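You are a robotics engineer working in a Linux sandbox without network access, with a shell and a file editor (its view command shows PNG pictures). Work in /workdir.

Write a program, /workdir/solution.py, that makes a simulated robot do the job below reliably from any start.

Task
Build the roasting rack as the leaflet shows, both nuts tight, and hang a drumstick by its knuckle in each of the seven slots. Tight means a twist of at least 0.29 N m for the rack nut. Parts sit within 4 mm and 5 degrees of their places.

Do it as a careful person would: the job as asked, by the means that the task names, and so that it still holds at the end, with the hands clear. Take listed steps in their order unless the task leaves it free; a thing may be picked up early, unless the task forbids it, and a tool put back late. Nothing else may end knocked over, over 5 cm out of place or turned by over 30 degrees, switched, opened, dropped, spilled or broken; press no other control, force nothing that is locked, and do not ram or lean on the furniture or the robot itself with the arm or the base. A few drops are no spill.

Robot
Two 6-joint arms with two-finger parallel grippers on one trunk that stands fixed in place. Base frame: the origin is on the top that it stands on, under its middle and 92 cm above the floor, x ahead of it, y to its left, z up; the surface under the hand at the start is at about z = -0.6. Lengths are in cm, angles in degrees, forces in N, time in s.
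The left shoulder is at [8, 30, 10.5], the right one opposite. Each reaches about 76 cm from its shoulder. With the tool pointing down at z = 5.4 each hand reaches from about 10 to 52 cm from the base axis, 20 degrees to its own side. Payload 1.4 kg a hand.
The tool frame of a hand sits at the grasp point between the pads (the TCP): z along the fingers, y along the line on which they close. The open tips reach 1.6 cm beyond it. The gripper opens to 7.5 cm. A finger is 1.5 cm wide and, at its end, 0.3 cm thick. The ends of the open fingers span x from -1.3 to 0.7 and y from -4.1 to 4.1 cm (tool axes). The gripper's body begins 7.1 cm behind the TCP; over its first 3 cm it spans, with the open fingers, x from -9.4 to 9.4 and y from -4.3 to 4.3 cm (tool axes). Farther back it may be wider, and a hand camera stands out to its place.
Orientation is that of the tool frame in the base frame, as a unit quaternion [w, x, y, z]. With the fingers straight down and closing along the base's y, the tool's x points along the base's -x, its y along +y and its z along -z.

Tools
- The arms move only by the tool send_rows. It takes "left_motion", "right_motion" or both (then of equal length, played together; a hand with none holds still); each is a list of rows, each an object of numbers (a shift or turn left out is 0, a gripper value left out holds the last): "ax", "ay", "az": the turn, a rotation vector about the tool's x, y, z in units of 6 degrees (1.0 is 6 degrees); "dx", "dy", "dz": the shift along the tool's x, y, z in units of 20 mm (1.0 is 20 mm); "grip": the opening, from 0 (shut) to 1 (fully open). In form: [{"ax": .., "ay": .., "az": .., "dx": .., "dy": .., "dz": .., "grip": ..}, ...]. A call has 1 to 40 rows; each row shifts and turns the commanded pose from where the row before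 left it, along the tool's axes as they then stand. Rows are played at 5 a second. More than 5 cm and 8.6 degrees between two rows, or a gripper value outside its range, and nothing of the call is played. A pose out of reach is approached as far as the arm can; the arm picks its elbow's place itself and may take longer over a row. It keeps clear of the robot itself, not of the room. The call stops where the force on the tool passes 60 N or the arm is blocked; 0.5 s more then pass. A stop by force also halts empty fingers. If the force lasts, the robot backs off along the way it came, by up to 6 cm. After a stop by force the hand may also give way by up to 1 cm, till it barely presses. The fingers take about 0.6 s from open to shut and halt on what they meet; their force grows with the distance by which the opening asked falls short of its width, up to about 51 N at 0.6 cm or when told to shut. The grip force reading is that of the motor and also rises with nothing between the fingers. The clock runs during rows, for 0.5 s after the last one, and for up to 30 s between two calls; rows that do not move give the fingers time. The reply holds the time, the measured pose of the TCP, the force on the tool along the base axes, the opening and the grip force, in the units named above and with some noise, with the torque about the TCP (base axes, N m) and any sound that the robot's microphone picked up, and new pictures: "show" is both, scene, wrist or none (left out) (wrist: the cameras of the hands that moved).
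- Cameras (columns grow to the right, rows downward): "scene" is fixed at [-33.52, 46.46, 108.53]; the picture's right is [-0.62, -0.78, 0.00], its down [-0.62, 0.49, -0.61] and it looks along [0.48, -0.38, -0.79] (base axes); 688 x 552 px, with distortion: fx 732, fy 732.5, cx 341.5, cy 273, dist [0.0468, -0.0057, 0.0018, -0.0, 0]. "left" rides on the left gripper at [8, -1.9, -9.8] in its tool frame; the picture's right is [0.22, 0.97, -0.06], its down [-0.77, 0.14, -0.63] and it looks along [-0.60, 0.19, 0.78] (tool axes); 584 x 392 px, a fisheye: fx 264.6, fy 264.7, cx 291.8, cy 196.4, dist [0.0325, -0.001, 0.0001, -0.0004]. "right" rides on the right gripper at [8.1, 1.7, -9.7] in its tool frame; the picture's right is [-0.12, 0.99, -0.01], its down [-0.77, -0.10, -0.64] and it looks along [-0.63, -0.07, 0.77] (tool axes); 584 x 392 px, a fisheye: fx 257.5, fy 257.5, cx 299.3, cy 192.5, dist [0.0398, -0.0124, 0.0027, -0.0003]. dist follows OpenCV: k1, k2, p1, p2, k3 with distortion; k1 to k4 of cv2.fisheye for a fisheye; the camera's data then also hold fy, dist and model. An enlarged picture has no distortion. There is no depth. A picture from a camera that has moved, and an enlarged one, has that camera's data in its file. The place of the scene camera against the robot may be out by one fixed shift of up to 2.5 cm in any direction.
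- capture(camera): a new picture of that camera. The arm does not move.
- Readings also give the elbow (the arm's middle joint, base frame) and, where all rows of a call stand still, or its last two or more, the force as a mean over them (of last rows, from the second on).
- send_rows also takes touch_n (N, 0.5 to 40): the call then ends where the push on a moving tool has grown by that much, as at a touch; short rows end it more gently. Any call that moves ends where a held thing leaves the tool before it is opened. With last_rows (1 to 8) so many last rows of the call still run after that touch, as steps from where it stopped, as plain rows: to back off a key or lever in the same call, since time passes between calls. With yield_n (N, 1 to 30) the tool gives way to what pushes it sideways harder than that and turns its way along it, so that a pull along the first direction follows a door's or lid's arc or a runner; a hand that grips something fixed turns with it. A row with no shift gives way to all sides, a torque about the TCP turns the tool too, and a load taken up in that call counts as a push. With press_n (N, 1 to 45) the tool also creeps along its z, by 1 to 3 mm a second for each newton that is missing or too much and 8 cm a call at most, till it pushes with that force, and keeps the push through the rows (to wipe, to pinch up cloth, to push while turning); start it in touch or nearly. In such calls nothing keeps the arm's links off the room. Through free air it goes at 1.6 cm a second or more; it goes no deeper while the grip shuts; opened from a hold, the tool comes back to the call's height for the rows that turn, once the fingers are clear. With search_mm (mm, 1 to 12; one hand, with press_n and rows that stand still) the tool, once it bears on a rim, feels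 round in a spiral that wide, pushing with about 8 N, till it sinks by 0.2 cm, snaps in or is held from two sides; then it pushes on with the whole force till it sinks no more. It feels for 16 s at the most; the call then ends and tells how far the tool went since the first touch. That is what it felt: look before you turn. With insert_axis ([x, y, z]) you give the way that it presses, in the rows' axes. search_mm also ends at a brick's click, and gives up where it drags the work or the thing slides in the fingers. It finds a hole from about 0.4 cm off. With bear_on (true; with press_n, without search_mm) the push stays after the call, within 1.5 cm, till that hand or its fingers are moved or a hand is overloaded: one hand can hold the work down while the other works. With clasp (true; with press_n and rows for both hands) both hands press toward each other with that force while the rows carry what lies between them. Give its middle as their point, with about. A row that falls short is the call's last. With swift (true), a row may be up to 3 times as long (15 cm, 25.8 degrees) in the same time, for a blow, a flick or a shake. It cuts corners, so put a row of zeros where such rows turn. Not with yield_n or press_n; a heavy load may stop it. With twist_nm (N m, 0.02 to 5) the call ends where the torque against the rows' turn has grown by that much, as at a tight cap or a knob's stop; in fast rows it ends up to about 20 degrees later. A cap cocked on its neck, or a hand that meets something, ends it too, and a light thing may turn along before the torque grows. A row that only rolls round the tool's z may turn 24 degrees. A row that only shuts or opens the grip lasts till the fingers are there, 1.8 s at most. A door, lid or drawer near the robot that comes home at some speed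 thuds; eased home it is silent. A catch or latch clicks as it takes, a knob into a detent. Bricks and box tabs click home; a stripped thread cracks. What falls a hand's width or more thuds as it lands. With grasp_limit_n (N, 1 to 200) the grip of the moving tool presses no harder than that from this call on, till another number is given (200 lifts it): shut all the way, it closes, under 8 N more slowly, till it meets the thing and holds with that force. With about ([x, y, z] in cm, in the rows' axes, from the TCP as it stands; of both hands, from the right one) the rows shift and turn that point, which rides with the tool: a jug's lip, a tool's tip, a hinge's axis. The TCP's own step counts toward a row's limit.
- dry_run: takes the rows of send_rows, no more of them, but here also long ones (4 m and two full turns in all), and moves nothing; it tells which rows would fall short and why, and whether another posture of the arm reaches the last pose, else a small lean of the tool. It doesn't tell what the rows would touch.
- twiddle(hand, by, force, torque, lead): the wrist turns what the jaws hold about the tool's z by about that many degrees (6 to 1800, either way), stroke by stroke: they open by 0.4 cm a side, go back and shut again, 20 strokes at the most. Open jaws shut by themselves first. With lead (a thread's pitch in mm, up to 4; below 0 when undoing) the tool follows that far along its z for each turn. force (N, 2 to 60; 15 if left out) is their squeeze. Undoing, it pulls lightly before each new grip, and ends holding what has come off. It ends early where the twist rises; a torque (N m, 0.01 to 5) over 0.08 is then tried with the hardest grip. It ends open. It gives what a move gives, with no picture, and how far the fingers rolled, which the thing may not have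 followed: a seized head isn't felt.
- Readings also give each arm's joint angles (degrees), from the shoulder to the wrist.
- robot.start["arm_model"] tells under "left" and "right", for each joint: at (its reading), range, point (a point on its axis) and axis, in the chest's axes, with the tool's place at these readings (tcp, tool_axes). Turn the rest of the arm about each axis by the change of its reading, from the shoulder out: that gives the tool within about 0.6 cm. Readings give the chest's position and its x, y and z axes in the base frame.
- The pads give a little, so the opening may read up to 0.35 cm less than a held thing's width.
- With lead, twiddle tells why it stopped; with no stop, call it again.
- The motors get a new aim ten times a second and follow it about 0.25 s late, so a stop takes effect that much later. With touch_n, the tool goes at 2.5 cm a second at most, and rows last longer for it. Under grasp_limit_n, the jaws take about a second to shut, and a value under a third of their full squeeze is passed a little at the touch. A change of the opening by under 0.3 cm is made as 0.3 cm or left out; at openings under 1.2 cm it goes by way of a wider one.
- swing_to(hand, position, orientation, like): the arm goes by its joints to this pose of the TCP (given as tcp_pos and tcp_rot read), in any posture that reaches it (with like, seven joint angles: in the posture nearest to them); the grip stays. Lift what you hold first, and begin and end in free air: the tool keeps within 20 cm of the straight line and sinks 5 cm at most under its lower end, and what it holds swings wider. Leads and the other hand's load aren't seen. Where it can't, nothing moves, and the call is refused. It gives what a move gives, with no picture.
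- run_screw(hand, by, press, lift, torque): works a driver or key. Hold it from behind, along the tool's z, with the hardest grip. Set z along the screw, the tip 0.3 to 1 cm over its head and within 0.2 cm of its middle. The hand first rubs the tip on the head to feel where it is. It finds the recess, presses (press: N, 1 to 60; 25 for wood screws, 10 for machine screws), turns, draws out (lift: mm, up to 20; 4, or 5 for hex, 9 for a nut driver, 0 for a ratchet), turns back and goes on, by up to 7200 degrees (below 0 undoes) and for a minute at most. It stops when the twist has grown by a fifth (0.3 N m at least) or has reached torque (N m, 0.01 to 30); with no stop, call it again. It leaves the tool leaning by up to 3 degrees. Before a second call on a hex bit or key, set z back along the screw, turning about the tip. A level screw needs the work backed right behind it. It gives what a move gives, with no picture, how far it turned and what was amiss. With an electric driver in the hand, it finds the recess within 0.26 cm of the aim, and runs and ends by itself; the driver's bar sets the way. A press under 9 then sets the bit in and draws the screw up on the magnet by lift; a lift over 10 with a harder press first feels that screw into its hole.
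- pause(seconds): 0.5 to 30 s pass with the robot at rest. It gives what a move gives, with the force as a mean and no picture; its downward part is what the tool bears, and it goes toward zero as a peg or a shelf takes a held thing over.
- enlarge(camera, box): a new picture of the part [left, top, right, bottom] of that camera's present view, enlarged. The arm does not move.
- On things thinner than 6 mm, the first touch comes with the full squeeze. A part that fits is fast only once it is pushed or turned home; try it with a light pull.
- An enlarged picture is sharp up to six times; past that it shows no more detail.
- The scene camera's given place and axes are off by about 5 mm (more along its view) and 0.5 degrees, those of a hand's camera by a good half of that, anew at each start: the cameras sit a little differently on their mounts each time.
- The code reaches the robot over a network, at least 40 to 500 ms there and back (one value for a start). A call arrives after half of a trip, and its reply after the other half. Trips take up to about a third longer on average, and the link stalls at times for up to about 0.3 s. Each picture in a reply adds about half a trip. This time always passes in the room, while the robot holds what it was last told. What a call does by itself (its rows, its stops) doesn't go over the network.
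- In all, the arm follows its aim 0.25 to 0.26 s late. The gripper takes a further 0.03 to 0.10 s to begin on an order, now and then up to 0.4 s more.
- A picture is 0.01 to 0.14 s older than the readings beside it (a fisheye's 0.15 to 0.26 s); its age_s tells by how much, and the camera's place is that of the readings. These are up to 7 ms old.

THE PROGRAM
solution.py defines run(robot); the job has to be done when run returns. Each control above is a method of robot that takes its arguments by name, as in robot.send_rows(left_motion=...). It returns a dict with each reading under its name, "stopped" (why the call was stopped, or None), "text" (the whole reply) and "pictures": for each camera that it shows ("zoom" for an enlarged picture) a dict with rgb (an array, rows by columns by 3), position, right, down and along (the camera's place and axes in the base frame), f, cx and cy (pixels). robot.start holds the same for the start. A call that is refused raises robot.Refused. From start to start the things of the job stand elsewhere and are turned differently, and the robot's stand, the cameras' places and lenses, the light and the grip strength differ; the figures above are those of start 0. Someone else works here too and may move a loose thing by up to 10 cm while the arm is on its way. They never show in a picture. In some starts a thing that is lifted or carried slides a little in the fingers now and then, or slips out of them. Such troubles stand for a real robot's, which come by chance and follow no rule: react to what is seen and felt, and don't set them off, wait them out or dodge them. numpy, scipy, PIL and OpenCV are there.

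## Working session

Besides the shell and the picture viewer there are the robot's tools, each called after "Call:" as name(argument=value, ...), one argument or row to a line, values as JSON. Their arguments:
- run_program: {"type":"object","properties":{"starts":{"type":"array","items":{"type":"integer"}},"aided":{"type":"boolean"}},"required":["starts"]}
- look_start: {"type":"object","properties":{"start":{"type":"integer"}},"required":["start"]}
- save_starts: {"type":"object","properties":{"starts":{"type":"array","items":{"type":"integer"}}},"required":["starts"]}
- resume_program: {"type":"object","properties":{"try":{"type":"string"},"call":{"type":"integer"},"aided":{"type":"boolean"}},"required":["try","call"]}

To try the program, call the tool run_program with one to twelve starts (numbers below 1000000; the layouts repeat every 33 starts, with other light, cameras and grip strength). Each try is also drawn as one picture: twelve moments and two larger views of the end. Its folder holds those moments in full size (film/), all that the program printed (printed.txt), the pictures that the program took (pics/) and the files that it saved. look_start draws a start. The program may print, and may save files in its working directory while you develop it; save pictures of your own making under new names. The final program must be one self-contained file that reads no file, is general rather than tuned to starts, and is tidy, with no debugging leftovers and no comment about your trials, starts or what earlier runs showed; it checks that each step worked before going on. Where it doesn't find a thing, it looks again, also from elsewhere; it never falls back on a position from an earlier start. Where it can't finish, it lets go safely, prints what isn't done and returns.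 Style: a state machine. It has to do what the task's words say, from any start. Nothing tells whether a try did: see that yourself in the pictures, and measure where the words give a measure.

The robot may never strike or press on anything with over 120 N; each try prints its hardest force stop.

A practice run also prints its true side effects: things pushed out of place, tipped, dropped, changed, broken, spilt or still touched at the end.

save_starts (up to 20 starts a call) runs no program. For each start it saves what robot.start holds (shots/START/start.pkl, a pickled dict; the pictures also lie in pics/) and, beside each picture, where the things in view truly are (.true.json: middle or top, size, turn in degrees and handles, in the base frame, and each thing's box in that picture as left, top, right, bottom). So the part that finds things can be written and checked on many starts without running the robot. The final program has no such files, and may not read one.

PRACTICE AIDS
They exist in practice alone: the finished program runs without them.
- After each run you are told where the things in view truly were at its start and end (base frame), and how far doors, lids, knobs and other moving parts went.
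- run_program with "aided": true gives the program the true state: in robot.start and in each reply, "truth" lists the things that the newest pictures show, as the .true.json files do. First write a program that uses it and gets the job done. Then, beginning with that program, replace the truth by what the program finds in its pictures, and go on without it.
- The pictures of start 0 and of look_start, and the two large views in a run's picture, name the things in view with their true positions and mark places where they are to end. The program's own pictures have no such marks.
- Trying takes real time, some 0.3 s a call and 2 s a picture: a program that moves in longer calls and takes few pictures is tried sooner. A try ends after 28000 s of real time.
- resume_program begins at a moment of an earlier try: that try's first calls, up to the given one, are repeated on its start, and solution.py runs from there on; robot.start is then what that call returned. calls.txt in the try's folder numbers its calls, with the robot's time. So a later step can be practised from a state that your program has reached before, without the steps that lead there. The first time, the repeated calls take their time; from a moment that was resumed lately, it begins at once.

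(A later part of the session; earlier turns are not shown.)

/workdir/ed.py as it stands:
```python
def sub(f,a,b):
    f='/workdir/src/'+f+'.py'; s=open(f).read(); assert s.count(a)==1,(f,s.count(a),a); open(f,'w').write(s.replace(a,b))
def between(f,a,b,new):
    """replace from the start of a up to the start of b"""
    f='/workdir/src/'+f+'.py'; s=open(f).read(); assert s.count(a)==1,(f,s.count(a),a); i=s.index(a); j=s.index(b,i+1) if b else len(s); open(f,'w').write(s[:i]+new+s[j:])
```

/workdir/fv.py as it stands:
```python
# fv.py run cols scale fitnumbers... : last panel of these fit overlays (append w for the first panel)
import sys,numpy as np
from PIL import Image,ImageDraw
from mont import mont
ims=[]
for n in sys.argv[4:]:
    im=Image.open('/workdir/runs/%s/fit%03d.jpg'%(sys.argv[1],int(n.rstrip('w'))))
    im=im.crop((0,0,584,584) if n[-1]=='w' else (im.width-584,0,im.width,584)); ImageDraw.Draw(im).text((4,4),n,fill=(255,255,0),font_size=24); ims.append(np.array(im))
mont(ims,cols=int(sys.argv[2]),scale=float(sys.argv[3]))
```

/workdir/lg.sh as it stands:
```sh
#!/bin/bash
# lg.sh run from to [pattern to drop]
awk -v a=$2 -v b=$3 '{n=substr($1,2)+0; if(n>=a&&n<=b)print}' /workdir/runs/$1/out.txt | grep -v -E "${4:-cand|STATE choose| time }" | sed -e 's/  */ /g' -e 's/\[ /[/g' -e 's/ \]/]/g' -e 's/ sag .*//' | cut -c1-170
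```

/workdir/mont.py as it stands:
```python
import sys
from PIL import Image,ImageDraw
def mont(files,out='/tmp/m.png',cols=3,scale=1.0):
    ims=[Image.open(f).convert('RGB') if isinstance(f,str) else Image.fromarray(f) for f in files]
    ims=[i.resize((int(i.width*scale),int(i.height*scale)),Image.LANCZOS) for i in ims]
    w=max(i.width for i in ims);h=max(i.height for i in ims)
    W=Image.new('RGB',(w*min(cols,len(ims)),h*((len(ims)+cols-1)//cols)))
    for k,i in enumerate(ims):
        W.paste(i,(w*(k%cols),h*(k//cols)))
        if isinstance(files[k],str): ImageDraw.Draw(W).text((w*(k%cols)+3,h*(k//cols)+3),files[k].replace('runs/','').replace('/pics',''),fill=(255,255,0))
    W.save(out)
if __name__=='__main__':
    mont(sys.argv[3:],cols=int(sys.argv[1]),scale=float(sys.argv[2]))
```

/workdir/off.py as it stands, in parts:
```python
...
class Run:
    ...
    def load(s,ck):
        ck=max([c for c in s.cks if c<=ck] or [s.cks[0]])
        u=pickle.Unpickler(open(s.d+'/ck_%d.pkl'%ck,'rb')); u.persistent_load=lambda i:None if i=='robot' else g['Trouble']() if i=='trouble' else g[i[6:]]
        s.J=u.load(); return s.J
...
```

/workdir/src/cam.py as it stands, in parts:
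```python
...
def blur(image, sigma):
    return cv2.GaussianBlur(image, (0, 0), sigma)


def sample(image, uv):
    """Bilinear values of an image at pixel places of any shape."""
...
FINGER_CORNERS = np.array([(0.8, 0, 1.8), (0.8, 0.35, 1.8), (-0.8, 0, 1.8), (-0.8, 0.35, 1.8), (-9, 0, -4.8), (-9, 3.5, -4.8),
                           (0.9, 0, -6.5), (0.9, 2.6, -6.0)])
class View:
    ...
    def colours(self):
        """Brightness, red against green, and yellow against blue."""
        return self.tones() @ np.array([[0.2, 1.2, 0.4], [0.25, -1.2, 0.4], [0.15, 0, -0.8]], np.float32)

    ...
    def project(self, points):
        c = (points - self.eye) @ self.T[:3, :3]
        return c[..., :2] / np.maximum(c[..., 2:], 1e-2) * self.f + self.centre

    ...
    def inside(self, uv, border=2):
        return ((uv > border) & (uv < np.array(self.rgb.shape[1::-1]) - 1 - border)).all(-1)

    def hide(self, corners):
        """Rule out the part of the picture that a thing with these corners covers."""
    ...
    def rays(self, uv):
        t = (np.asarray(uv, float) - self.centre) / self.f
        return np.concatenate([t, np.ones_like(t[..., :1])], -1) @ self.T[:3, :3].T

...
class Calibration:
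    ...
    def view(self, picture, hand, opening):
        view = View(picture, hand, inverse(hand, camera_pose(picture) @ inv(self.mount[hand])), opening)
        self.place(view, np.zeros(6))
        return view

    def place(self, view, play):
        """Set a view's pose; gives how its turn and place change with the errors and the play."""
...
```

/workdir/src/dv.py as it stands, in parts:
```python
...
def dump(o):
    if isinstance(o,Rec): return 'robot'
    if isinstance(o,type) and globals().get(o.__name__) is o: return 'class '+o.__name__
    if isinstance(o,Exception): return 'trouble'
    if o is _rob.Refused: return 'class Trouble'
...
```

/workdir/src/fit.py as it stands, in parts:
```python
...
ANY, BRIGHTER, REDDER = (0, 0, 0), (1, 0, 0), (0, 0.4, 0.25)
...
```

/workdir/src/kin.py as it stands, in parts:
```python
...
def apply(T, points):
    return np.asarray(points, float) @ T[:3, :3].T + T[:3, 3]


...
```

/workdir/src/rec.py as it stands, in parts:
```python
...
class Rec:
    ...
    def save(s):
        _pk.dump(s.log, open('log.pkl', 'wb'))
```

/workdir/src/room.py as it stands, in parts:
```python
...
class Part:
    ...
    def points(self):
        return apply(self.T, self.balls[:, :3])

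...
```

```bash
cd /workdir && ./lg.sh 024_start56 619 815 "cand|STATE choose| time |held|STATE"
```

```text
[619] fit110 knuckle [17.81 1.23 15.22] d [0.08 0.04 0.01] [-0.11 0.49 0.] sup 0.85 0.36 40 L
[619] hung (-2.9, -1) [-0.02 -1.77 0.]
[619] fetch drumstick [24.87 -30.59 2.19] right 1.05 z [0.03 -0.17 -0.98]
[623] fit111 drumstick [24.81 -30.53 2.2] d [-0.04 0.06 0.01] [-0.01 -0.02 -0.27] sup 0.80 0.46 71 L
[628] miss [0.03 0.13 -0.08] [1.7 -0.1 -0.9]
[629] open 0.06 2.30
[632] fit112 drumstick [24.21 -26.35 14.55] d [0.08 0.05 0.12] [6.48 7.49 -1.74] sup 0.69 0.39 119 LL
[632] upright 17.55 slant 7.49 way 24.30 20 0.51 2.60
[635] fit113 drumstick [26.85 -7.9 17.18] d [-0.07 -0. -0.01] [0.97 0.2 -1.31] sup 0.45 0.27 86 LL
[635] upright 61.62 slant 44.21 way 9.30 45 0.43 6.30
[638] fit114 drumstick [35.01 -23.91 15.1] d [0.01 -0.02 0.22] [6.44 -6.93 -2.17] sup 0.69 0.39 118 LL
[638] upright 16.71 slant 15.07 way 39.30 15 0.44 5.80
[641] fit115 drumstick [26.88 -7.71 16.56] d [0.25 -0.06 0.15] [3.01 -6.75 -1.97] sup 0.43 0.24 120 LL
[641] upright 30.66 slant 15.25 way 9.30 30 0.51 6.30
[644] fit116 drumstick [27.02 -7.05 17.01] d [0.14 -0.02 0.09] [6.48 10.93 -1.27] sup 0.48 0.27 118 LL
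[644] upright 18.28 slant 11.04 way 24.30 20 0.51 5.80
[647] fit117 drumstick [26.83 -7.13 17.13] d [0.23 -0.01 -0.04] [5.17 3.37 -2.03] sup 0.43 0.27 115 LL
[647] upright 21.89 slant 3.36 way 24.30 20 0.51 5.70
[650] fit118 drumstick [27.29 -7.07 16.66] d [-0.02 0.01 0.04] [3.6 -6.67 -2.95] sup 0.42 0.27 105 LL
[650] upright 36.16 slant 15.32 way 9.30 35 0.48 5.80
[653] fit119 drumstick [27. -7.19 16.68] d [0.21 0.03 0.09] [5.9 7.11 -2.07] sup 0.47 0.31 118 --
[653] upright 20.09 slant 14.90 way 24.30 20 0.51 5.70
[656] fit120 drumstick [26.96 -7.24 17.01] d [-0.02 0.01 0.04] [3.57 -7.82 -2.89] sup 0.41 0.27 110 LL
[656] upright 34.56 slant 14.17 way 9.30 35 0.48 6.10
[657] TROUBLE hang_drumstick the drumstick does not hang straight
[660] fit121 drumstick [26.89 -6.96 16.95] d [0.23 -0. -0.06] [4.74 -10.83 -2.72] sup 0.46 0.29 113 --
[660] upright 22.94 slant 10.84 way 9.30 25 0.53 5.60
[663] fit122 drumstick [26.98 -7.22 16.78] d [0.22 -0.02 -0.04] [4.19 -0.37 -1.86] sup 0.46 0.24 114 LL
[663] fit123 rail [20.31 -1.57 15.32] d [0.16 0.03 -0.01] [0.17 0.24 0.44] sup 0.95 0.53 57 LL
[666] fit124 knuckle [25.82 -7.47 16.56] d [0.02 0.01 0.] [0.06 -0.56 -0.03] sup 1.00 0.65 46 LL
[666] fit125 rail [20.26 -1.6 15.32] d [-0.08 -0.05 -0.] [0.01 0.06 -0.28] sup 0.95 0.63 64 LL
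[674] fit126 knuckle [23.5 -7.44 15.89] d [-0. 0.03 0.] [0.02 -0.25 0.01] sup 1.00 0.61 46 LL
[679] fit127 knuckle [23.7 -7.34 15.38] d [0.44 0.11 0.01] [-0.05 0.47 -0.] sup 0.75 0.35 40 L
[679] hung (5.8, 1) [-0.03 2.27 -0.]
[679] fetch drumstick [31.48 31.83 2.17] left 0.73 z [-0. 0. -1.]
[684] fit128 drumstick [31.51 31.81 2.2] d [0.03 -0.02 0.02] [0.09 0.03 0.05] sup 0.81 0.37 70 L
[689] miss [-0.06 -0.04 0.06] [2.3 0.7 0.2]
[690] again 6.40
[692] again 4.70
[694] again 5.40
[696] open 0.02 5.60
[699] fit129 drumstick [32.32 27.34 15.36] d [-0.23 -0.07 -0.04] [2.25 0.85 1.35] sup 0.43 0.21 93 LL
[699] upright -21.03 slant 21.14 way 69.45 -20 0.03 4.50
[703] fit130 drumstick [24.89 5.68 16.45] d [-0.04 -0.04 -0.02] [3.29 -15.39 0.6] sup 0.49 0.26 105 LL
[703] upright -13.71 slant 6.62 way 339.45 15 0.47 4.40
[706] fit131 drumstick [29.57 11.6 16.84] d [-0.23 -0.08 -0.06] [6.31 -0.56 -1.57] sup 0.71 0.34 117 LL
[706] upright 11.76 slant 22.57 way 309.45 10 0.20 3.60
[709] fit132 drumstick [24.77 5.91 17.1] d [-0.11 -0.07 -0.14] [6.4 0.98 -1.43] sup 0.59 0.30 115 LL
[709] fit133 rail [20.25 -1.62 15.28] d [0.01 -0.02 -0.02] [0.12 -0.01 -0.14] sup 0.84 0.52 102 LL
[712] fit134 knuckle [23.31 5.58 16.69] d [0.08 0.03 -0.09] [0.07 5.71 -0.02] sup 0.90 0.48 42 LL
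[712] fit135 rail [20.26 -1.63 15.26] d [0. -0.01 -0.02] [-0.05 -0.01 0.05] sup 0.86 0.54 103 LL
[720] fit136 knuckle [21.25 4.95 16.35] d [0.01 -0. 0.01] [0.03 0.16 -0.01] sup 0.91 0.50 46 LL
[725] fit137 knuckle [21.17 5.06 15.41] d [0.01 0.16 0.04] [2.37 4.75 -0.] sup 0.80 0.38 40 L
[725] hung (-5.8, 1) [-0.18 1.84 0.04]
[725] TROUBLE hang_drumstick no hand can move the drumstick
[725] fetch drumstick [16.46 28.67 2.09] left 1.78 z [-0.27 -0.05 -0.96]
[729] fit138 drumstick [16.44 28.7 2.11] d [-0. 0.03 0.03] [-0.1 -0.05 0.15] sup 0.83 0.43 65 L
[734] miss [-0.17 0.13 -0.01] [0.1 -0.6 0.3]
[735] open 0.70 3.60
[754] adopt drumstick [18.25 29.39 2.08] [0.11 0.99 -0.08] 0.46 0.82
[754] fetch drumstick [18.25 29.39 2.08] right 0.71 z [0.07 0.64 -0.77]
[755] TROUBLE hang_drumstick there is no free way
[755] fetch drumstick [18.25 29.39 2.08] right 0.94 z [0.07 0.64 -0.77]
[756] TROUBLE hang_drumstick there is no free way
[762] adopt drumstick [18.2 29.39 2.06] [0.11 0.99 -0.09] 0.48 0.84
[762] fetch drumstick [18.2 29.39 2.06] right 0.68 z [0.07 0.64 -0.77]
[763] TROUBLE hang_drumstick there is no free way
[763] fetch drumstick [18.2 29.39 2.06] right -0.15 z [0.17 0.63 -0.76]
[767] fit139 drumstick [18.02 29.36 2.21] d [-0.18 -0.03 0.22] [-0.81 0.08 -0.02] sup 0.75 0.34 87 -
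[772] miss [-0.04 -0.23 0.06] [0.4 0.7 1.7]
[773] open 0.02 3.50
[776] fit140 drumstick [17.53 25.13 13.71] d [0.01 0.05 -0.01] [-4.17 -3.05 2.34] sup 0.28 0.16 112 LL
[776] upright 34.27 slant 3.03 way 9.36 35 0.48 1.90
[779] fit141 drumstick [25.98 -0.59 17.01] d [0.31 0.02 0.2] [1.85 -1.32 1.] sup 0.27 0.16 66 --
[779] upright -34.11 slant 67.32 way 9.36 25 0.51 4.00
[782] fit142 drumstick [33.44 5.15 23.12] d [0.11 0.11 0.09] [-6.76 -4.64 5.04] sup 0.63 0.35 87 --
[782] upright 42.43 slant 48.56 way 9.36 40 0.46 4.00
[785] fit143 drumstick [26.06 -1.01 16.16] d [-0.04 0.1 -0.01] [-5.36 -7.8 2.55] sup 0.40 0.21 109 --
[785] upright 33.65 slant 7.74 way 54.36 35 0.34 3.80
[788] fit144 drumstick [26.14 -0.54 16.96] d [-0.1 -0. -0.07] [-4.71 -10.95 -1.36] sup 0.40 0.18 86 LL
[788] upright -22.85 slant 54.96 way 294.36 -20 0.12 3.80
[791] fit145 drumstick [25.79 -0.37 16.] d [0.02 0.01 0.1] [2.48 8.46 2.1] sup 0.51 0.25 63 LL
[791] upright -36.17 slant 13.53 way 24.36 25 0.48 3.80
[794] fit146 drumstick [39.4 1.29 25.41] d [0.23 0.11 0.26] [-7.97 -6.51 3.39] sup 0.41 0.22 116 LL
[794] upright 27.82 slant 50.43 way 9.36 25 0.52 3.20
[797] fit147 drumstick [26.36 -0.7 17.19] d [0.1 -0.01 0.1] [1.4 1.33 1.24] sup 0.35 0.16 63 LL
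[797] upright -37.26 slant 64.66 way 24.36 20 0.51 3.10
[800] fit148 drumstick [34.76 -4.38 27.6] d [0.32 0.12 0.42] [-6.66 0.41 0.87] sup 0.40 0.21 115 LL
[800] upright 17.48 slant 65.52 way 54.36 20 0.42 4.40
[801] TROUBLE hang_drumstick the drumstick does not hang straight
[804] fit149 drumstick [26.26 -0.42 17.13] d [0.1 -0.07 0.1] [1.62 16.53 2.3] sup 0.23 0.10 61 LL
[804] upright -32.07 slant 49.45 way 9.36 25 0.51 2.90
[807] fit150 drumstick [29.93 3.31 33.21] d [0. -0.03 -0.17] [0.23 0.06 -0.23] sup 0.19 0.13 63 LL
[807] upright 138.13 slant 66.06 way 9.36 45 0.43 3.10
[811] fit151 drumstick [31.7 1.58 17.91] d [0.28 0.05 0.29] [0.24 -14.43 -0.26] sup 0.34 0.18 70 LL
[811] upright -101.29 slant 80.43 way 9.36 25 0.51 2.80
[814] fit152 drumstick [41. -0.42 27.34] d [-0.01 -0.04 -0.05] [0.76 0.86 0.04] sup 0.29 0.17 58 --
[814] upright 148.13 slant 44.86 way 24.36 45 0.38 2.60
[814] TROUBLE hang_drumstick there is no room to lean the hand
```

```bash
cd /workdir && python fv.py 024_start65 4 0.42 127 128 129 130 131 133 140 141 142 143 144 146 && cp /tmp/m.png /tmp/m1.png && python fv.py 024_start56 4 0.42 112 113 114 115 129 130 131 132 140 141 142 143 && cp /tmp/m.png /tmp/m2.png
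```

```text
(no output)
```

View /tmp/m1.png

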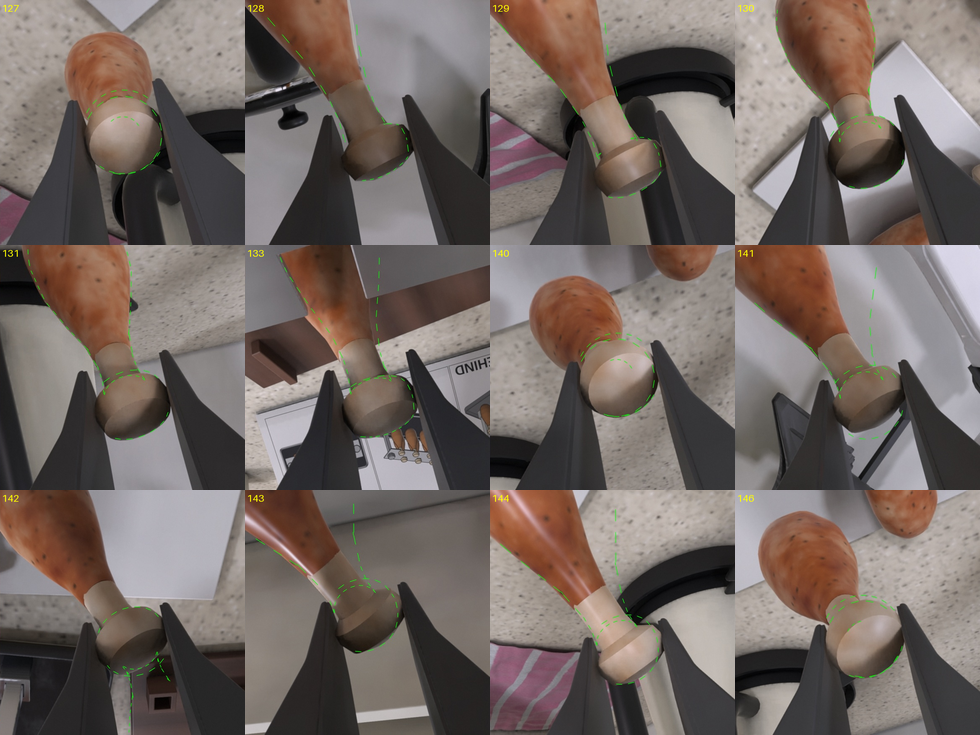

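View /tmp/m2.png

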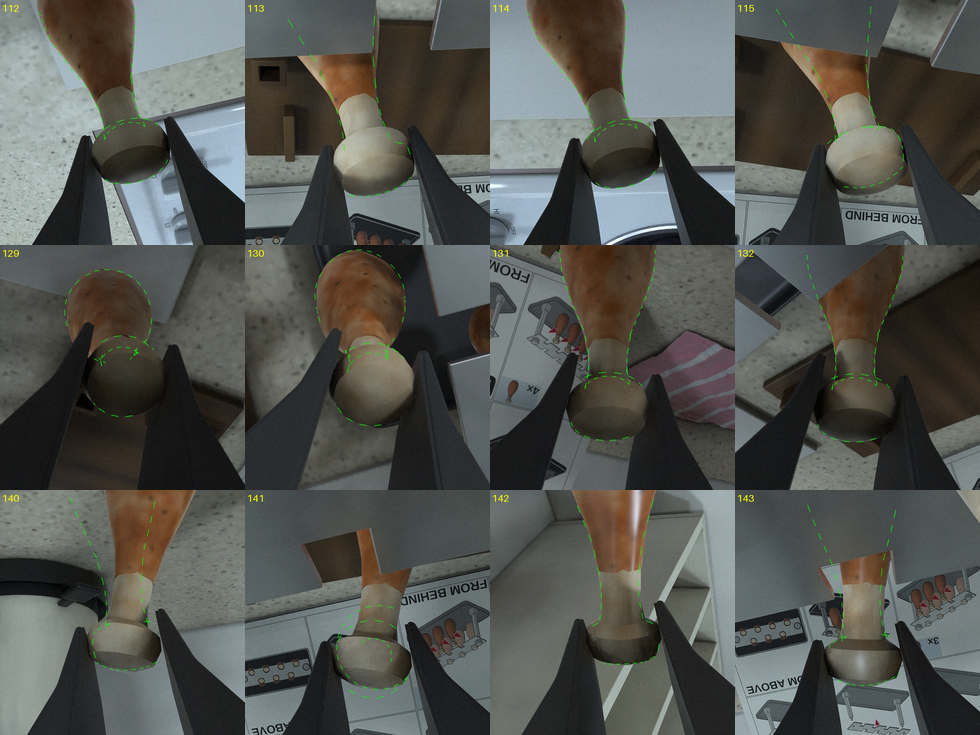

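```bash
cd /workdir && cat off.py && sed -n 1,135p src/cam.py
```

```text
# offline replay helper: R=Run('022_start0',ck); R.view(call) ; code namespace g
import os,pickle,glob,numpy as np,cv2
from PIL import Image
from mont import mont
import __main__
np.set_printoptions(precision=2,suppress=True,linewidth=200)
g=__main__.__dict__
exec(''.join(open('/workdir/src/%s.py'%x).read() for x in 'kin cam fit find arm room plan job'.split()),g)
g['P']=lambda *a:print(*['%.2f'%x if isinstance(x,float) else x for x in a])
class Run:
    def __init__(s,name,ck=None,offset=0):
        s.d=d='/workdir/runs/'+name; s.L=L=pickle.load(open(d+'/log.pkl','rb'))
        fs=sorted(glob.glob(d+'/pics/*_zoom.png'),key=lambda f:int(os.path.basename(f).split('_')[0]))
        s.calls=[i for i,(n,k,r) in enumerate(L) if i and 'zoom' in r['pictures']]
        s.files=dict(zip(s.calls,fs[:len(s.calls)] if not offset else fs[len(fs)-len(s.calls):]))
        s.cks=sorted(int(f.split('_')[-1][:-4]) for f in glob.glob(d+'/ck_*.pkl'))
        if ck is not None: s.load(ck)
    def load(s,ck):
        ck=max([c for c in s.cks if c<=ck] or [s.cks[0]])
        u=pickle.Unpickler(open(s.d+'/ck_%d.pkl'%ck,'rb')); u.persistent_load=lambda i:None if i=='robot' else g['Trouble']() if i=='trouble' else g[i[6:]]
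        s.J=u.load(); return s.J
    def view(s,c,play=None):
        n,k,r=s.L[c]; p=dict(r['pictures']['zoom'],rgb=np.array(Image.open(s.files[c]).convert('RGB'))); h=k['camera']
        op=[x[2][h+'_opening'] for x in s.L[:c] if h+'_opening' in x[2]][-1]
        C=s.J.calibration; v=C.view(p,h,op)
        if play is None and s.L[c-1][0]=='enlarge' and s.L[c-1][1]['camera']==h:
            w=s.view(c-1); C.place(v,w.play); v.doubt=w.doubt
        else: C.locate(v)
        return v
def over(v,outline,T,s,im=None,c=(0,255,0)):
    im=v.rgb.copy() if im is None else im
    for e in g['visible_edges'](g['OUTLINES'][outline] if isinstance(outline,str) else outline,T,s,v)[0]:
        cv2.polylines(im,[np.clip(v.project(g['apply'](T,np.array([e[0]*.75+e[1]*.25,e[0]*.25+e[1]*.75])))*16,-1e6,1e6).astype(np.int32).reshape(-1,1,2)],False,c,1,cv2.LINE_AA,4)
    return im


# ----------------------------------------------------------------- pictures
def zoom_box(lens, centre, half):
    """Box of the fisheye picture whose enlargement shows the square of that centre and half width (tangents)."""
    rows, cols = lens["rgb"].shape[:2]
    middle, focal = np.array([lens["cx"], lens["cy"]]), np.array([lens["f"], lens["fy"]])
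    angles = np.linspace(0, 1.45, 200)
    radii = angles * (1 + sum(k * angles ** (2 * i + 2) for i, k in enumerate(lens["dist"])))

    def box(p):
        return np.r_[p[:2], np.minimum(p[:2] + p[2:], [cols, rows])]

    def misfit(p):
        b = box(p)
        d = (np.array([(u, v) for u in np.linspace(b[0], b[2], 3) for v in np.linspace(b[1], b[3], 3)]) - middle) / focal
        r = np.linalg.norm(d, axis=1) + 1e-9
        t = d * (np.tan(np.interp(r, radii, angles)) / r)[:, None]
        lo, hi = t.min(0), t.max(0)
        return np.r_[(lo + hi) / 2 - centre, (hi - lo).max() / 2 - half, 0.03 * ((hi - lo) / 2 - half)]

    guess = middle + focal * unit(centre) * np.interp(math.atan(norm(centre)), angles, radii)
    guess = np.clip(guess, 30, [cols - 30, rows - 30])
    fit = optimize.least_squares(misfit, np.r_[guess - 25, 50, 50], max_nfev=30,
                                 bounds=([0, 0, 20, 20], [cols - 20, rows - 20, cols, rows]))
    return [int(round(v)) for v in box(fit.x)]


def camera_pose(picture):
    axes = np.c_[picture["right"], picture["down"], picture["along"]]
    return pose(Rotation.from_matrix(axes).as_matrix(), picture["position"])


def blur(image, sigma):
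    return cv2.GaussianBlur(image, (0, 0), sigma)


def sample(image, uv):
    """Bilinear values of an image at pixel places of any shape."""
    flat = np.asarray(uv, np.float32).reshape(-1, 2)
    padded = np.zeros((math.ceil(len(flat) / 512 + 1e-6) * 512, 2), np.float32)
    padded[:len(flat)] = flat
    out = cv2.remap(image, padded.reshape(-1, 512, 2), None, cv2.INTER_LINEAR, borderMode=cv2.BORDER_REPLICATE)
    return out.reshape(len(padded), -1)[:len(flat)].reshape(np.shape(uv)[:-1] + image.shape[2:])


def grid(lo, hi, step, z):
    """Points of a level raster, indexed [y, x]."""
    x, y = np.meshgrid(np.arange(lo[0], hi[0], step), np.arange(lo[1], hi[1], step))
    return np.stack([x, y, np.full_like(x, z)], -1)


FINGER_CORNERS = np.array([(0.8, 0, 1.8), (0.8, 0.35, 1.8), (-0.8, 0, 1.8), (-0.8, 0.35, 1.8), (-9, 0, -4.8), (-9, 3.5, -4.8),
                           (0.9, 0, -6.5), (0.9, 2.6, -6.0)])


class View:
    """An enlarged picture of a hand camera, with the arm's angles and the camera's pose."""

    def __init__(self, picture, hand, q, opening):
        self.rgb, self.hand, self.q, self.opening = np.ascontiguousarray(picture["rgb"], np.uint8), hand, q, opening
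        self.f, self.centre = picture["f"], np.array([picture["cx"], picture["cy"]])
        self.T = self.tool = self.play = self.free = None
        self.doubt, self.cache = 0.15, {}

    @property
    def eye(self):
        return self.T[:3, 3]

    def tones(self):
        return np.log(self.rgb.astype(np.float32) + 12)

    def colours(self):
        """Brightness, red against green, and yellow against blue."""
        return self.tones() @ np.array([[0.2, 1.2, 0.4], [0.25, -1.2, 0.4], [0.15, 0, -0.8]], np.float32)

    def slopes(self, uv, sigma):
        """The colours' slopes to the right and downward at pixel places, over about sigma pixels."""
        level = int(np.clip(round(math.log2(max(sigma, 1) / 1.2)), 0, 4))
        if level not in self.cache:
            image = blur(self.colours(), 1.2 * 2 ** level)[::2 ** level, ::2 ** level]
            self.cache[level] = [cv2.Sobel(image, cv2.CV_32F, *d, scale=0.45) for d in ((1, 0), (0, 1))]
        return np.concatenate([sample(s, uv / 2 ** level) for s in self.cache[level]], -1)

    def project(self, points):
        c = (points - self.eye) @ self.T[:3, :3]
        return c[..., :2] / np.maximum(c[..., 2:], 1e-2) * self.f + self.centre

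    def magnification(self, points):
        return self.f / np.maximum((points - self.eye) @ self.T[:3, 2], 1.0)

    def inside(self, uv, border=2):
        return ((uv > border) & (uv < np.array(self.rgb.shape[1::-1]) - 1 - border)).all(-1)

    def hide(self, corners):
        """Rule out the part of the picture that a thing with these corners covers."""
        if self.free is None:
            self.free = np.ones(self.rgb.shape[:2], np.uint8)
            for side in (-1, 1):
                self.hide(apply(self.tool, (FINGER_CORNERS + Y * self.opening / 2) * (1, side, 1)))
        corners = corners[(corners - self.eye) @ self.T[:3, 2] > 1]
        if len(corners):
            cv2.fillConvexPoly(self.free, cv2.convexHull(self.project(corners).astype(np.int32)), 0)

    def without(self, covers):
        """A copy of the view in which these things are ruled out too."""
        self.hide(np.zeros((0, 3)))
        view = copy.copy(self)
        view.free = self.free.copy()
        for corners in covers:
            view.hide(corners)
        return view

    def shows(self, points):
        """Whether points fall in the picture, clear of the hand's own fingers and of all else that hides them."""
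        self.hide(np.zeros((0, 3)))
        uv = self.project(points)
        return self.inside(uv) & (sample(self.free, uv) > 0)

    def rays(self, uv):
        t = (np.asarray(uv, float) - self.centre) / self.f
        return np.concatenate([t, np.ones_like(t[..., :1])], -1) @ self.T[:3, :3].T

    def on_level(self, uv, z):
        r = self.rays(uv)
        return self.eye + r * (z - self.eye[2]) / r[..., 2:]


# -------------------------------------------------------------- calibration
LINK_MASSES = ((1, 1.47, (0, 0, 13.2)), (2, 0.98, (12.2, 0, 5.4)), (3, 0.47, (0, 0, -5.8)),
               (4, 0.4, (0, 0, -3.6)), (5, 0.7, (0, 0, -7)))
# An arm's errors: six joint offsets, four sags under weight, two plays, the camera's turn and shift on its mount,
# and the shift of the arm's foot against the counter, whose top is the plane z = 0 of all that follows.
ERROR_MEAN = np.r_[np.zeros(6), 0.06, 0.06, 0.22, 0.38, 0.23, 0.08, np.zeros(8), 0.5]
ERROR_SPREAD = np.r_[1.5, 0.7, 1.0, 2, 2, 3, 0.02, 0.03, 0.1, 0.3, 0.08, 0.08, [0.3] * 3, 0.4, 0.3, 0.4, [0.3] * 3]
```

```bash
cd /workdir && cat src/kin.py | sed -n 1,129p; nproc; ls runs | tr '\n' ' '
```

```text
import collections
import contextlib
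import copy
import math

import cv2
import numpy as np
from scipy import linalg, ndimage, optimize, spatial
from scipy.spatial.transform import Rotation

# ---------------------------------------------------------------- geometry
X, Y, Z = np.eye(3)
DOWN = np.diag([-1.0, 1.0, -1.0])


def norm(v):
    return np.linalg.norm(v, axis=-1)


def unit(v):
    return np.asarray(v, float) / np.maximum(norm(v), 1e-12)[..., None]


def turn(axis, angle=1.0):
    """Rotation matrices of the rotation vectors axis * angle, in degrees."""
    w = np.radians(np.asarray(axis, float) * np.asarray(angle, float)[..., None])
    return Rotation.from_rotvec(w.reshape(-1, 3)).as_matrix().reshape(w.shape + (3,))


def turn_of(R):
    return np.degrees(Rotation.from_matrix(R[..., :3, :3]).as_rotvec())


def pose(R=np.eye(3), p=(0, 0, 0)):
    T = np.zeros(np.broadcast_shapes(R.shape[:-2], np.shape(p)[:-1]) + (4, 4))
    T[..., :3, :3], T[..., :3, 3], T[..., 3, 3] = R[..., :3, :3], p, 1
    return T


def inv(T):
    return np.linalg.inv(T)


def apply(T, points):
    return np.asarray(points, float) @ T[:3, :3].T + T[:3, 3]


def shifted(T, d):
    return pose(T, T[..., :3, 3] + d)


def wrap(angle, period=360.0):
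    return (angle + period / 2) % period - period / 2


def heading(v):
    return np.degrees(np.arctan2(v[..., 1], v[..., 0]))


def combinations(*values):
    """Every combination of the given values, as one flat array for each."""
    return [a.ravel() for a in np.meshgrid(*values, indexing="ij")]


def line(A, B, step=1.0, step_deg=5.0):
    """Poses from A, which is left out, straight to B."""
    w, d = turn_of(inv(A) @ B), B[:3, 3] - A[:3, 3]
    shares = np.linspace(0, 1, 1 + max(1, math.ceil(norm(d) / step), math.ceil(norm(w) / step_deg)))[1:]
    return pose(A[:3, :3] @ turn(w, shares), A[:3, 3] + d * shares[:, None])


# -------------------------------------------------------------- kinematics
UPPER, FORE, FORE_RISE = 26.4, math.hypot(24.5, 6.0), math.atan2(6.0, 24.5)
WRIST_DROP, WRIST_TO_TCP = 7.4, np.array([4.4, 0.0, 16.63])
JOINT_AXES = (2, 1, 1, 1, 0, 2)
SIDE = {"left": 1.0, "right": -1.0}
LOW = np.array([-145.0, -50.0, 28.0, -88.0, -88.0, -118.0])
HIGH = np.array([145.0, 115.0, 160.0, 88.0, 88.0, 118.0])


def foot(hand):
    return np.array([6.0, 30.0 * SIDE[hand], 10.5])


def chain(hand, q):
    """Frames at the six joints and the tool, for angles (azimuth, shoulder, elbow, pitch, sway, roll)."""
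    angles = np.radians(np.asarray(q) - (0, 0, 90, 90, 0, 0))
    offsets = (foot(hand), (2, 0, 0), (0, 0, UPPER), (24.5, 0, 6), (0, 0, -WRIST_DROP), (0, 0, 0))
    T, frames = np.eye(4), []
    for k, (offset, axis) in enumerate(zip(offsets, JOINT_AXES)):
        step = np.zeros(angles.shape[:-1] + (4, 4)) + pose(p=offset)
        a, b, sine = (axis + 1) % 3, (axis + 2) % 3, np.sin(angles[..., k])
        step[..., a, a] = step[..., b, b] = np.cos(angles[..., k])
        step[..., b, a], step[..., a, b] = sine, -sine
        T = T @ step
        frames.append(T)
    return frames + [T @ pose(DOWN, DOWN @ WRIST_TO_TCP)]


def forward(hand, q):
    return chain(hand, q)[-1]


def inverse(hand, T):
    """Joint angles for tool poses, whatever the limits; not a number beyond the arm's length."""
    w = T[..., :3, 3] - T[..., :3, :3] @ WRIST_TO_TCP - foot(hand)
    M = turn(Z, -heading(w)) @ T[..., :3, :3] @ DOWN
    pitch = np.arctan2(M[..., 0, 2], M[..., 2, 2])
    sway, roll = -np.arcsin(np.clip(M[..., 1, 2], -1, 1)), np.arctan2(M[..., 1, 0], M[..., 1, 1])
    r, h = norm(w[..., :2]) - 2 + WRIST_DROP * np.sin(pitch), w[..., 2] + WRIST_DROP * np.cos(pitch)
    cosine = (r * r + h * h - UPPER ** 2 - FORE ** 2) / (2 * UPPER * FORE)
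    bend = np.arccos(np.where(abs(cosine) < 0.985, cosine, np.nan))
    shoulder, elbow = np.arctan2(r, h) - np.arctan2(FORE * np.sin(bend), UPPER + FORE * cosine), bend + FORE_RISE
    return np.degrees(np.stack([np.radians(heading(w)), shoulder, elbow, pitch + math.pi - shoulder - elbow, sway, roll], -1))


def slack(q):
    """Degrees left to the nearest joint limit; below zero where the angles are out of reach."""
    return np.nan_to_num(np.minimum(q - LOW, HIGH - q).min(-1), nan=-90.0)


def effort(a, b):
    """Roughly how far the arm has to move between joint angles."""
    return norm((a - b) * (0.8, 0.8, 0.7, 0.5, 0.4, 0.25))


def read_pose(reply, hand):
    w, x, y, z = reply[hand + "_tcp_rot"]
    return pose(Rotation.from_quat([x, y, z, w]).as_matrix(), reply[hand + "_tcp_pos"])
2
003_start1 003_start10 004_start0 005_start0 005_start28 005_start5 006_start1 006_start10 006_start14 006_start21 006_start24 006_start3 006_start32 006_start9 007_start0 008_start0 009_start0 010_start0 011_start0 012_start0 013_start0 014_start0 015_start0 016_start0 017_start0 018_start0 019_start0 020_start0 021_start0 022_start0 022_start10 023_start1 023_start10 023_start2 023_start4 023_start6 023_start7 024_start33 024_start35 024_start42 024_start45 024_start49 024_start56 024_start58 024_start65 
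```

```bash
cd /workdir && cat > mkds.py <<'E'
# dataset of in-hand drumstick views -> /tmp/ds.pkl
from off import *
import re,sys
D=[]
for name in sorted(os.path.basename(d) for p in sys.argv[1:] for d in glob.glob('runs/'+p)):
    R=Run(name); T=open(R.d+'/out.txt').read().split('\n'); last=None
    for i,l in enumerate(T):
        m=re.match(r'\[(\d+)\] +fit(\d+) drumstick .* sup ([\d.]+)',l)
        if m and ' held ' in T[i+1]:
            c=int(m[1]); ck=max(k for k in R.cks if k<=c)
            if ck!=last: R.load(c); last=ck
            if R.L[c-1][0]!='enlarge': continue
            w=R.view(c-1); p=dict(R.L[c][2]['pictures']['zoom'],rgb=np.array(Image.open(R.files[c]).convert('RGB')))
            C=R.J.calibration; v=C.view(p,w.hand,w.opening); C.place(v,w.play); v.doubt=w.doubt
            for x in(w,v): x.cache={}; x.free=None
            D.append(dict(name=name,fit=int(m[2]),sup=float(m[3]),views=[w,v],scale=R.J.scale,rail=R.J.rail.T,call=c))
    print(name,len(D),flush=True)
pickle.dump(D,open('/tmp/ds.pkl','wb'))
E
time python mkds.py '023*' '024*'; ls -la /tmp/ds.pkl; sed -n 135,314p src/cam.py | grep -n -A14 "def place\|def view"
```

```text
023_start1 0
023_start10 0
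023_start2 0
023_start4 0
023_start6 0
023_start7 0
024_start33 0
024_start35 19
024_start42 19
024_start45 19
024_start49 19
024_start56 58
024_start58 86
024_start65 126
-rw-r--r-- 1 agent agent 258012275 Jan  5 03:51 /tmp/ds.pkl
93:    def view(self, picture, hand, opening):
94-        view = View(picture, hand, inverse(hand, camera_pose(picture) @ inv(self.mount[hand])), opening)
95-        self.place(view, np.zeros(6))
96-        return view
97-
98:    def place(self, view, play):
99-        """Set a view's pose; gives how its turn and place change with the errors and the play."""
100-        hand, terms = view.hand, error_terms(view.hand, view.q)
101-        frames = [shifted(f, self.stand(hand)) for f in chain(hand, view.q + self.offset(hand, view.q) + play)]
102-        view.play, view.tool, view.T = play.copy(), frames[-1], frames[-1] @ self.camera(hand)
103-        axes = np.radians([f[:3, a] for f, a in zip(frames, JOINT_AXES)])
104-        joints = np.c_[axes, np.cross(axes, [view.eye - f[:3, 3] for f in frames[:6]])].T
105-        own = joints @ terms
106-        own[:3, 12:15], own[3:, 15:18], own[3:, 18:] = np.radians(view.tool[:3, :3]), view.tool[:3, :3], np.eye(3)
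107-        J = np.c_[np.zeros((6, N_ERRORS)), joints]
108-        J[:, OWN_ERRORS[hand]] = own
109-        return J
110-
111-    def learn(self, views):
112-        """Fit both arms to overlapping views and map the specks; gives the views that are tied in."""
real	0m10.678s
user	0m18.617s
sys	0m1.353s
```

```bash
cd /workdir && grep -n -B2 " held " runs/023_start4/out.txt | head -8 | cut -c1-150; grep -c " held " runs/023*/out.txt
```

```text
234-[615] miss [ 0.02 -0.02  0.04] [-2.8  1.6 -0.5] sag [ 0.34 -0.53  0.06 -0.09 -0.01 -0.2 ]
235-[616] open 0.06
236:[619] held 2.10 axis [ 0.01 -0.02  1.  ] [ 0.07 -0.02  0.91] at [-16.66  16.28  -0.22]
237:[622] held 2.11 axis [-0.21  0.03  0.98] [ 0.08 -0.01  0.93] at [-0.53 -7.19  0.98]
238-[622]   fit63 rail [25.45 -3.65 13.91] d [-0.02  0.02 -0.  ] [ 0.12 -0.1   0.56] sup 0.81 0.47 107 LL
239-[625]   fit64 knuckle [22.46  5.24 15.  ] d [-0.04  0.   -0.01] [-0.03  0.08  0.  ] sup 0.61 0.29 36 LL
240:[625] held 2.11 axis [-0.2   0.04  0.98] [ 0.03 -0.01  0.92] at [-0.05 -3.89  1.13]
241-[625]   fit65 rail [25.53 -3.65 13.9 ] d [ 0.07 -0.   -0.  ] [ 0.06 -0.07  0.06] sup 0.84 0.51 113 LL
runs/023_start1/out.txt:0
runs/023_start10/out.txt:4
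runs/023_start2/out.txt:19
runs/023_start4/out.txt:28
runs/023_start6/out.txt:28
runs/023_start7/out.txt:19
```

```bash
cd /workdir && python - <<'E'
s=open('mkds.py').read()
s=s.replace("""        m=re.match(r'\\[(\\d+)\\] +fit(\\d+) drumstick .* sup ([\\d.]+)',l)
        if m and ' held ' in T[i+1]:""","""        m=re.match(r'\\[(\\d+)\\] held',l)
        if m and 'knuckle' not in T[i-1]:""").replace("fit=int(m[2]),sup=float(m[3]),","")
open('mkds.py','w').write(s)
E
python mkds.py '023*' '024*' | tail -1
cat > t_hold.py <<'E'
from off import *
import sys,time
D=pickle.load(open('/tmp/ds.pkl','rb'))
# colour stats: meat vs bone
ims=[]
for d in D[::8]:
    v=d['views'][1]; c=blur(v.colours(),2)
    red=c@np.float32(REDDER)
    ims.append(np.hstack([cv2.resize(v.rgb,(146,146)),cv2.resize(np.dstack([np.uint8(np.clip(red*400+50,0,255))]*3),(146,146))]))
rows=[np.hstack(ims[i:i+4]) for i in range(0,len(ims)//4*4,4)]
Image.fromarray(np.vstack(rows)).save('/tmp/m.png')
E
python t_hold.py
```

```text
024_start65 179
```

View /tmp/m.png

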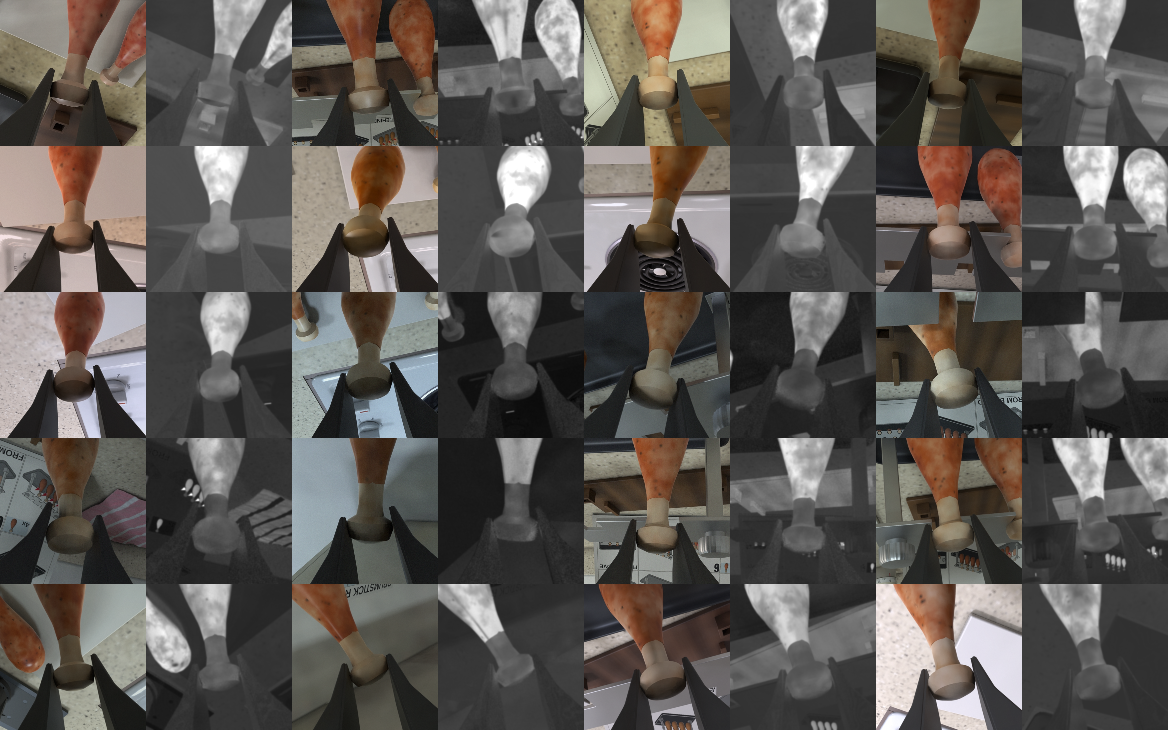

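```bash
cd /workdir && grep -n "\.free\|\.hide(\|without(" src/{cam,fit,find,arm,room,plan,job}.py && cat > /tmp/e.py <<'E'
from ed import *
sub('cam','self.T = self.tool = self.play = self.free = None','self.T = self.tool = self.play = self.covered = None')
between('cam','    def hide(self, corners):','    def rays(self, uv):','''    def hide(self, corners, below=99.0):
        """Rule out what lies, below some level, in the part of the picture that a thing with these corners covers."""
        if self.covered is None:
            self.covered = np.full(self.rgb.shape[:2], -99, np.float32)
            for side in (-1, 1):
                self.hide(apply(self.tool, (FINGER_CORNERS + Y * self.opening / 2) * (1, side, 1)))
        corners = corners[(corners - self.eye) @ self.T[:3, 2] > 1]
        if len(corners):
            hull = cv2.convexHull(self.project(corners).astype(np.int32))
            self.covered = np.maximum(self.covered, cv2.fillConvexPoly(self.covered.copy(), hull, float(below)))

    def without(self, covers, below=99.0):
        """A copy of the view in which these things are ruled out too."""
        view = copy.copy(self)
        for corners in covers:
            view.hide(corners, below)
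        return view

    def shows(self, points):
        """Whether points fall in the picture, clear of the hand's own fingers and of all else that hides them."""
        self.hide(np.zeros((0, 3)))
        uv = self.project(points)
        return self.inside(uv) & (sample(self.covered, np.round(uv)) < points[..., 2])

''')
E
PYTHONPATH=. python /tmp/e.py; sed -n '/def hide/,/def on_level/p' src/cam.py | tail -8; cat ed.py
```

```text
src/cam.py:63:        self.T = self.tool = self.play = self.free = None
src/cam.py:97:        if self.free is None:
src/cam.py:98:            self.free = np.ones(self.rgb.shape[:2], np.uint8)
src/cam.py:100:                self.hide(apply(self.tool, (FINGER_CORNERS + Y * self.opening / 2) * (1, side, 1)))
src/cam.py:103:            cv2.fillConvexPoly(self.free, cv2.convexHull(self.project(corners).astype(np.int32)), 0)
src/cam.py:105:    def without(self, covers):
src/cam.py:107:        self.hide(np.zeros((0, 3)))
src/cam.py:109:        view.free = self.free.copy()
src/cam.py:111:            view.hide(corners)
src/cam.py:116:        self.hide(np.zeros((0, 3)))
src/cam.py:118:        return self.inside(uv) & (sample(self.free, uv) > 0)
src/job.py:69:            views = [view.without(covers) for view in views]
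src/job.py:102:            view.hide(part.corners())
src/job.py:401:        xs, yaws = combinations(self.free_seats("post", (-SOCKET_X, SOCKET_X)), range(0, 360, 90))
src/job.py:474:        x = begun[0][1].seat if begun else self.free_seats("nut", (SOCKET_X, -SOCKET_X))[0]
src/job.py:566:        rail, slots, arm = self.rail, self.free_seats("drumstick", SLOTS), self.holder()
        uv = self.project(points)
        return self.inside(uv) & (sample(self.covered, np.round(uv)) < points[..., 2])

    def rays(self, uv):
        t = (np.asarray(uv, float) - self.centre) / self.f
        return np.concatenate([t, np.ones_like(t[..., :1])], -1) @ self.T[:3, :3].T

    def on_level(self, uv, z):
def sub(f,a,b):
    f='/workdir/src/'+f+'.py'; s=open(f).read(); assert s.count(a)==1,(f,s.count(a),a); open(f,'w').write(s.replace(a,b))
def between(f,a,b,new):
    """replace from the start of a up to the start of b"""
    f='/workdir/src/'+f+'.py'; s=open(f).read(); assert s.count(a)==1,(f,s.count(a),a); i=s.index(a); j=s.index(b,i+1) if b else len(s); open(f,'w').write(s[:i]+new+s[j:])
```

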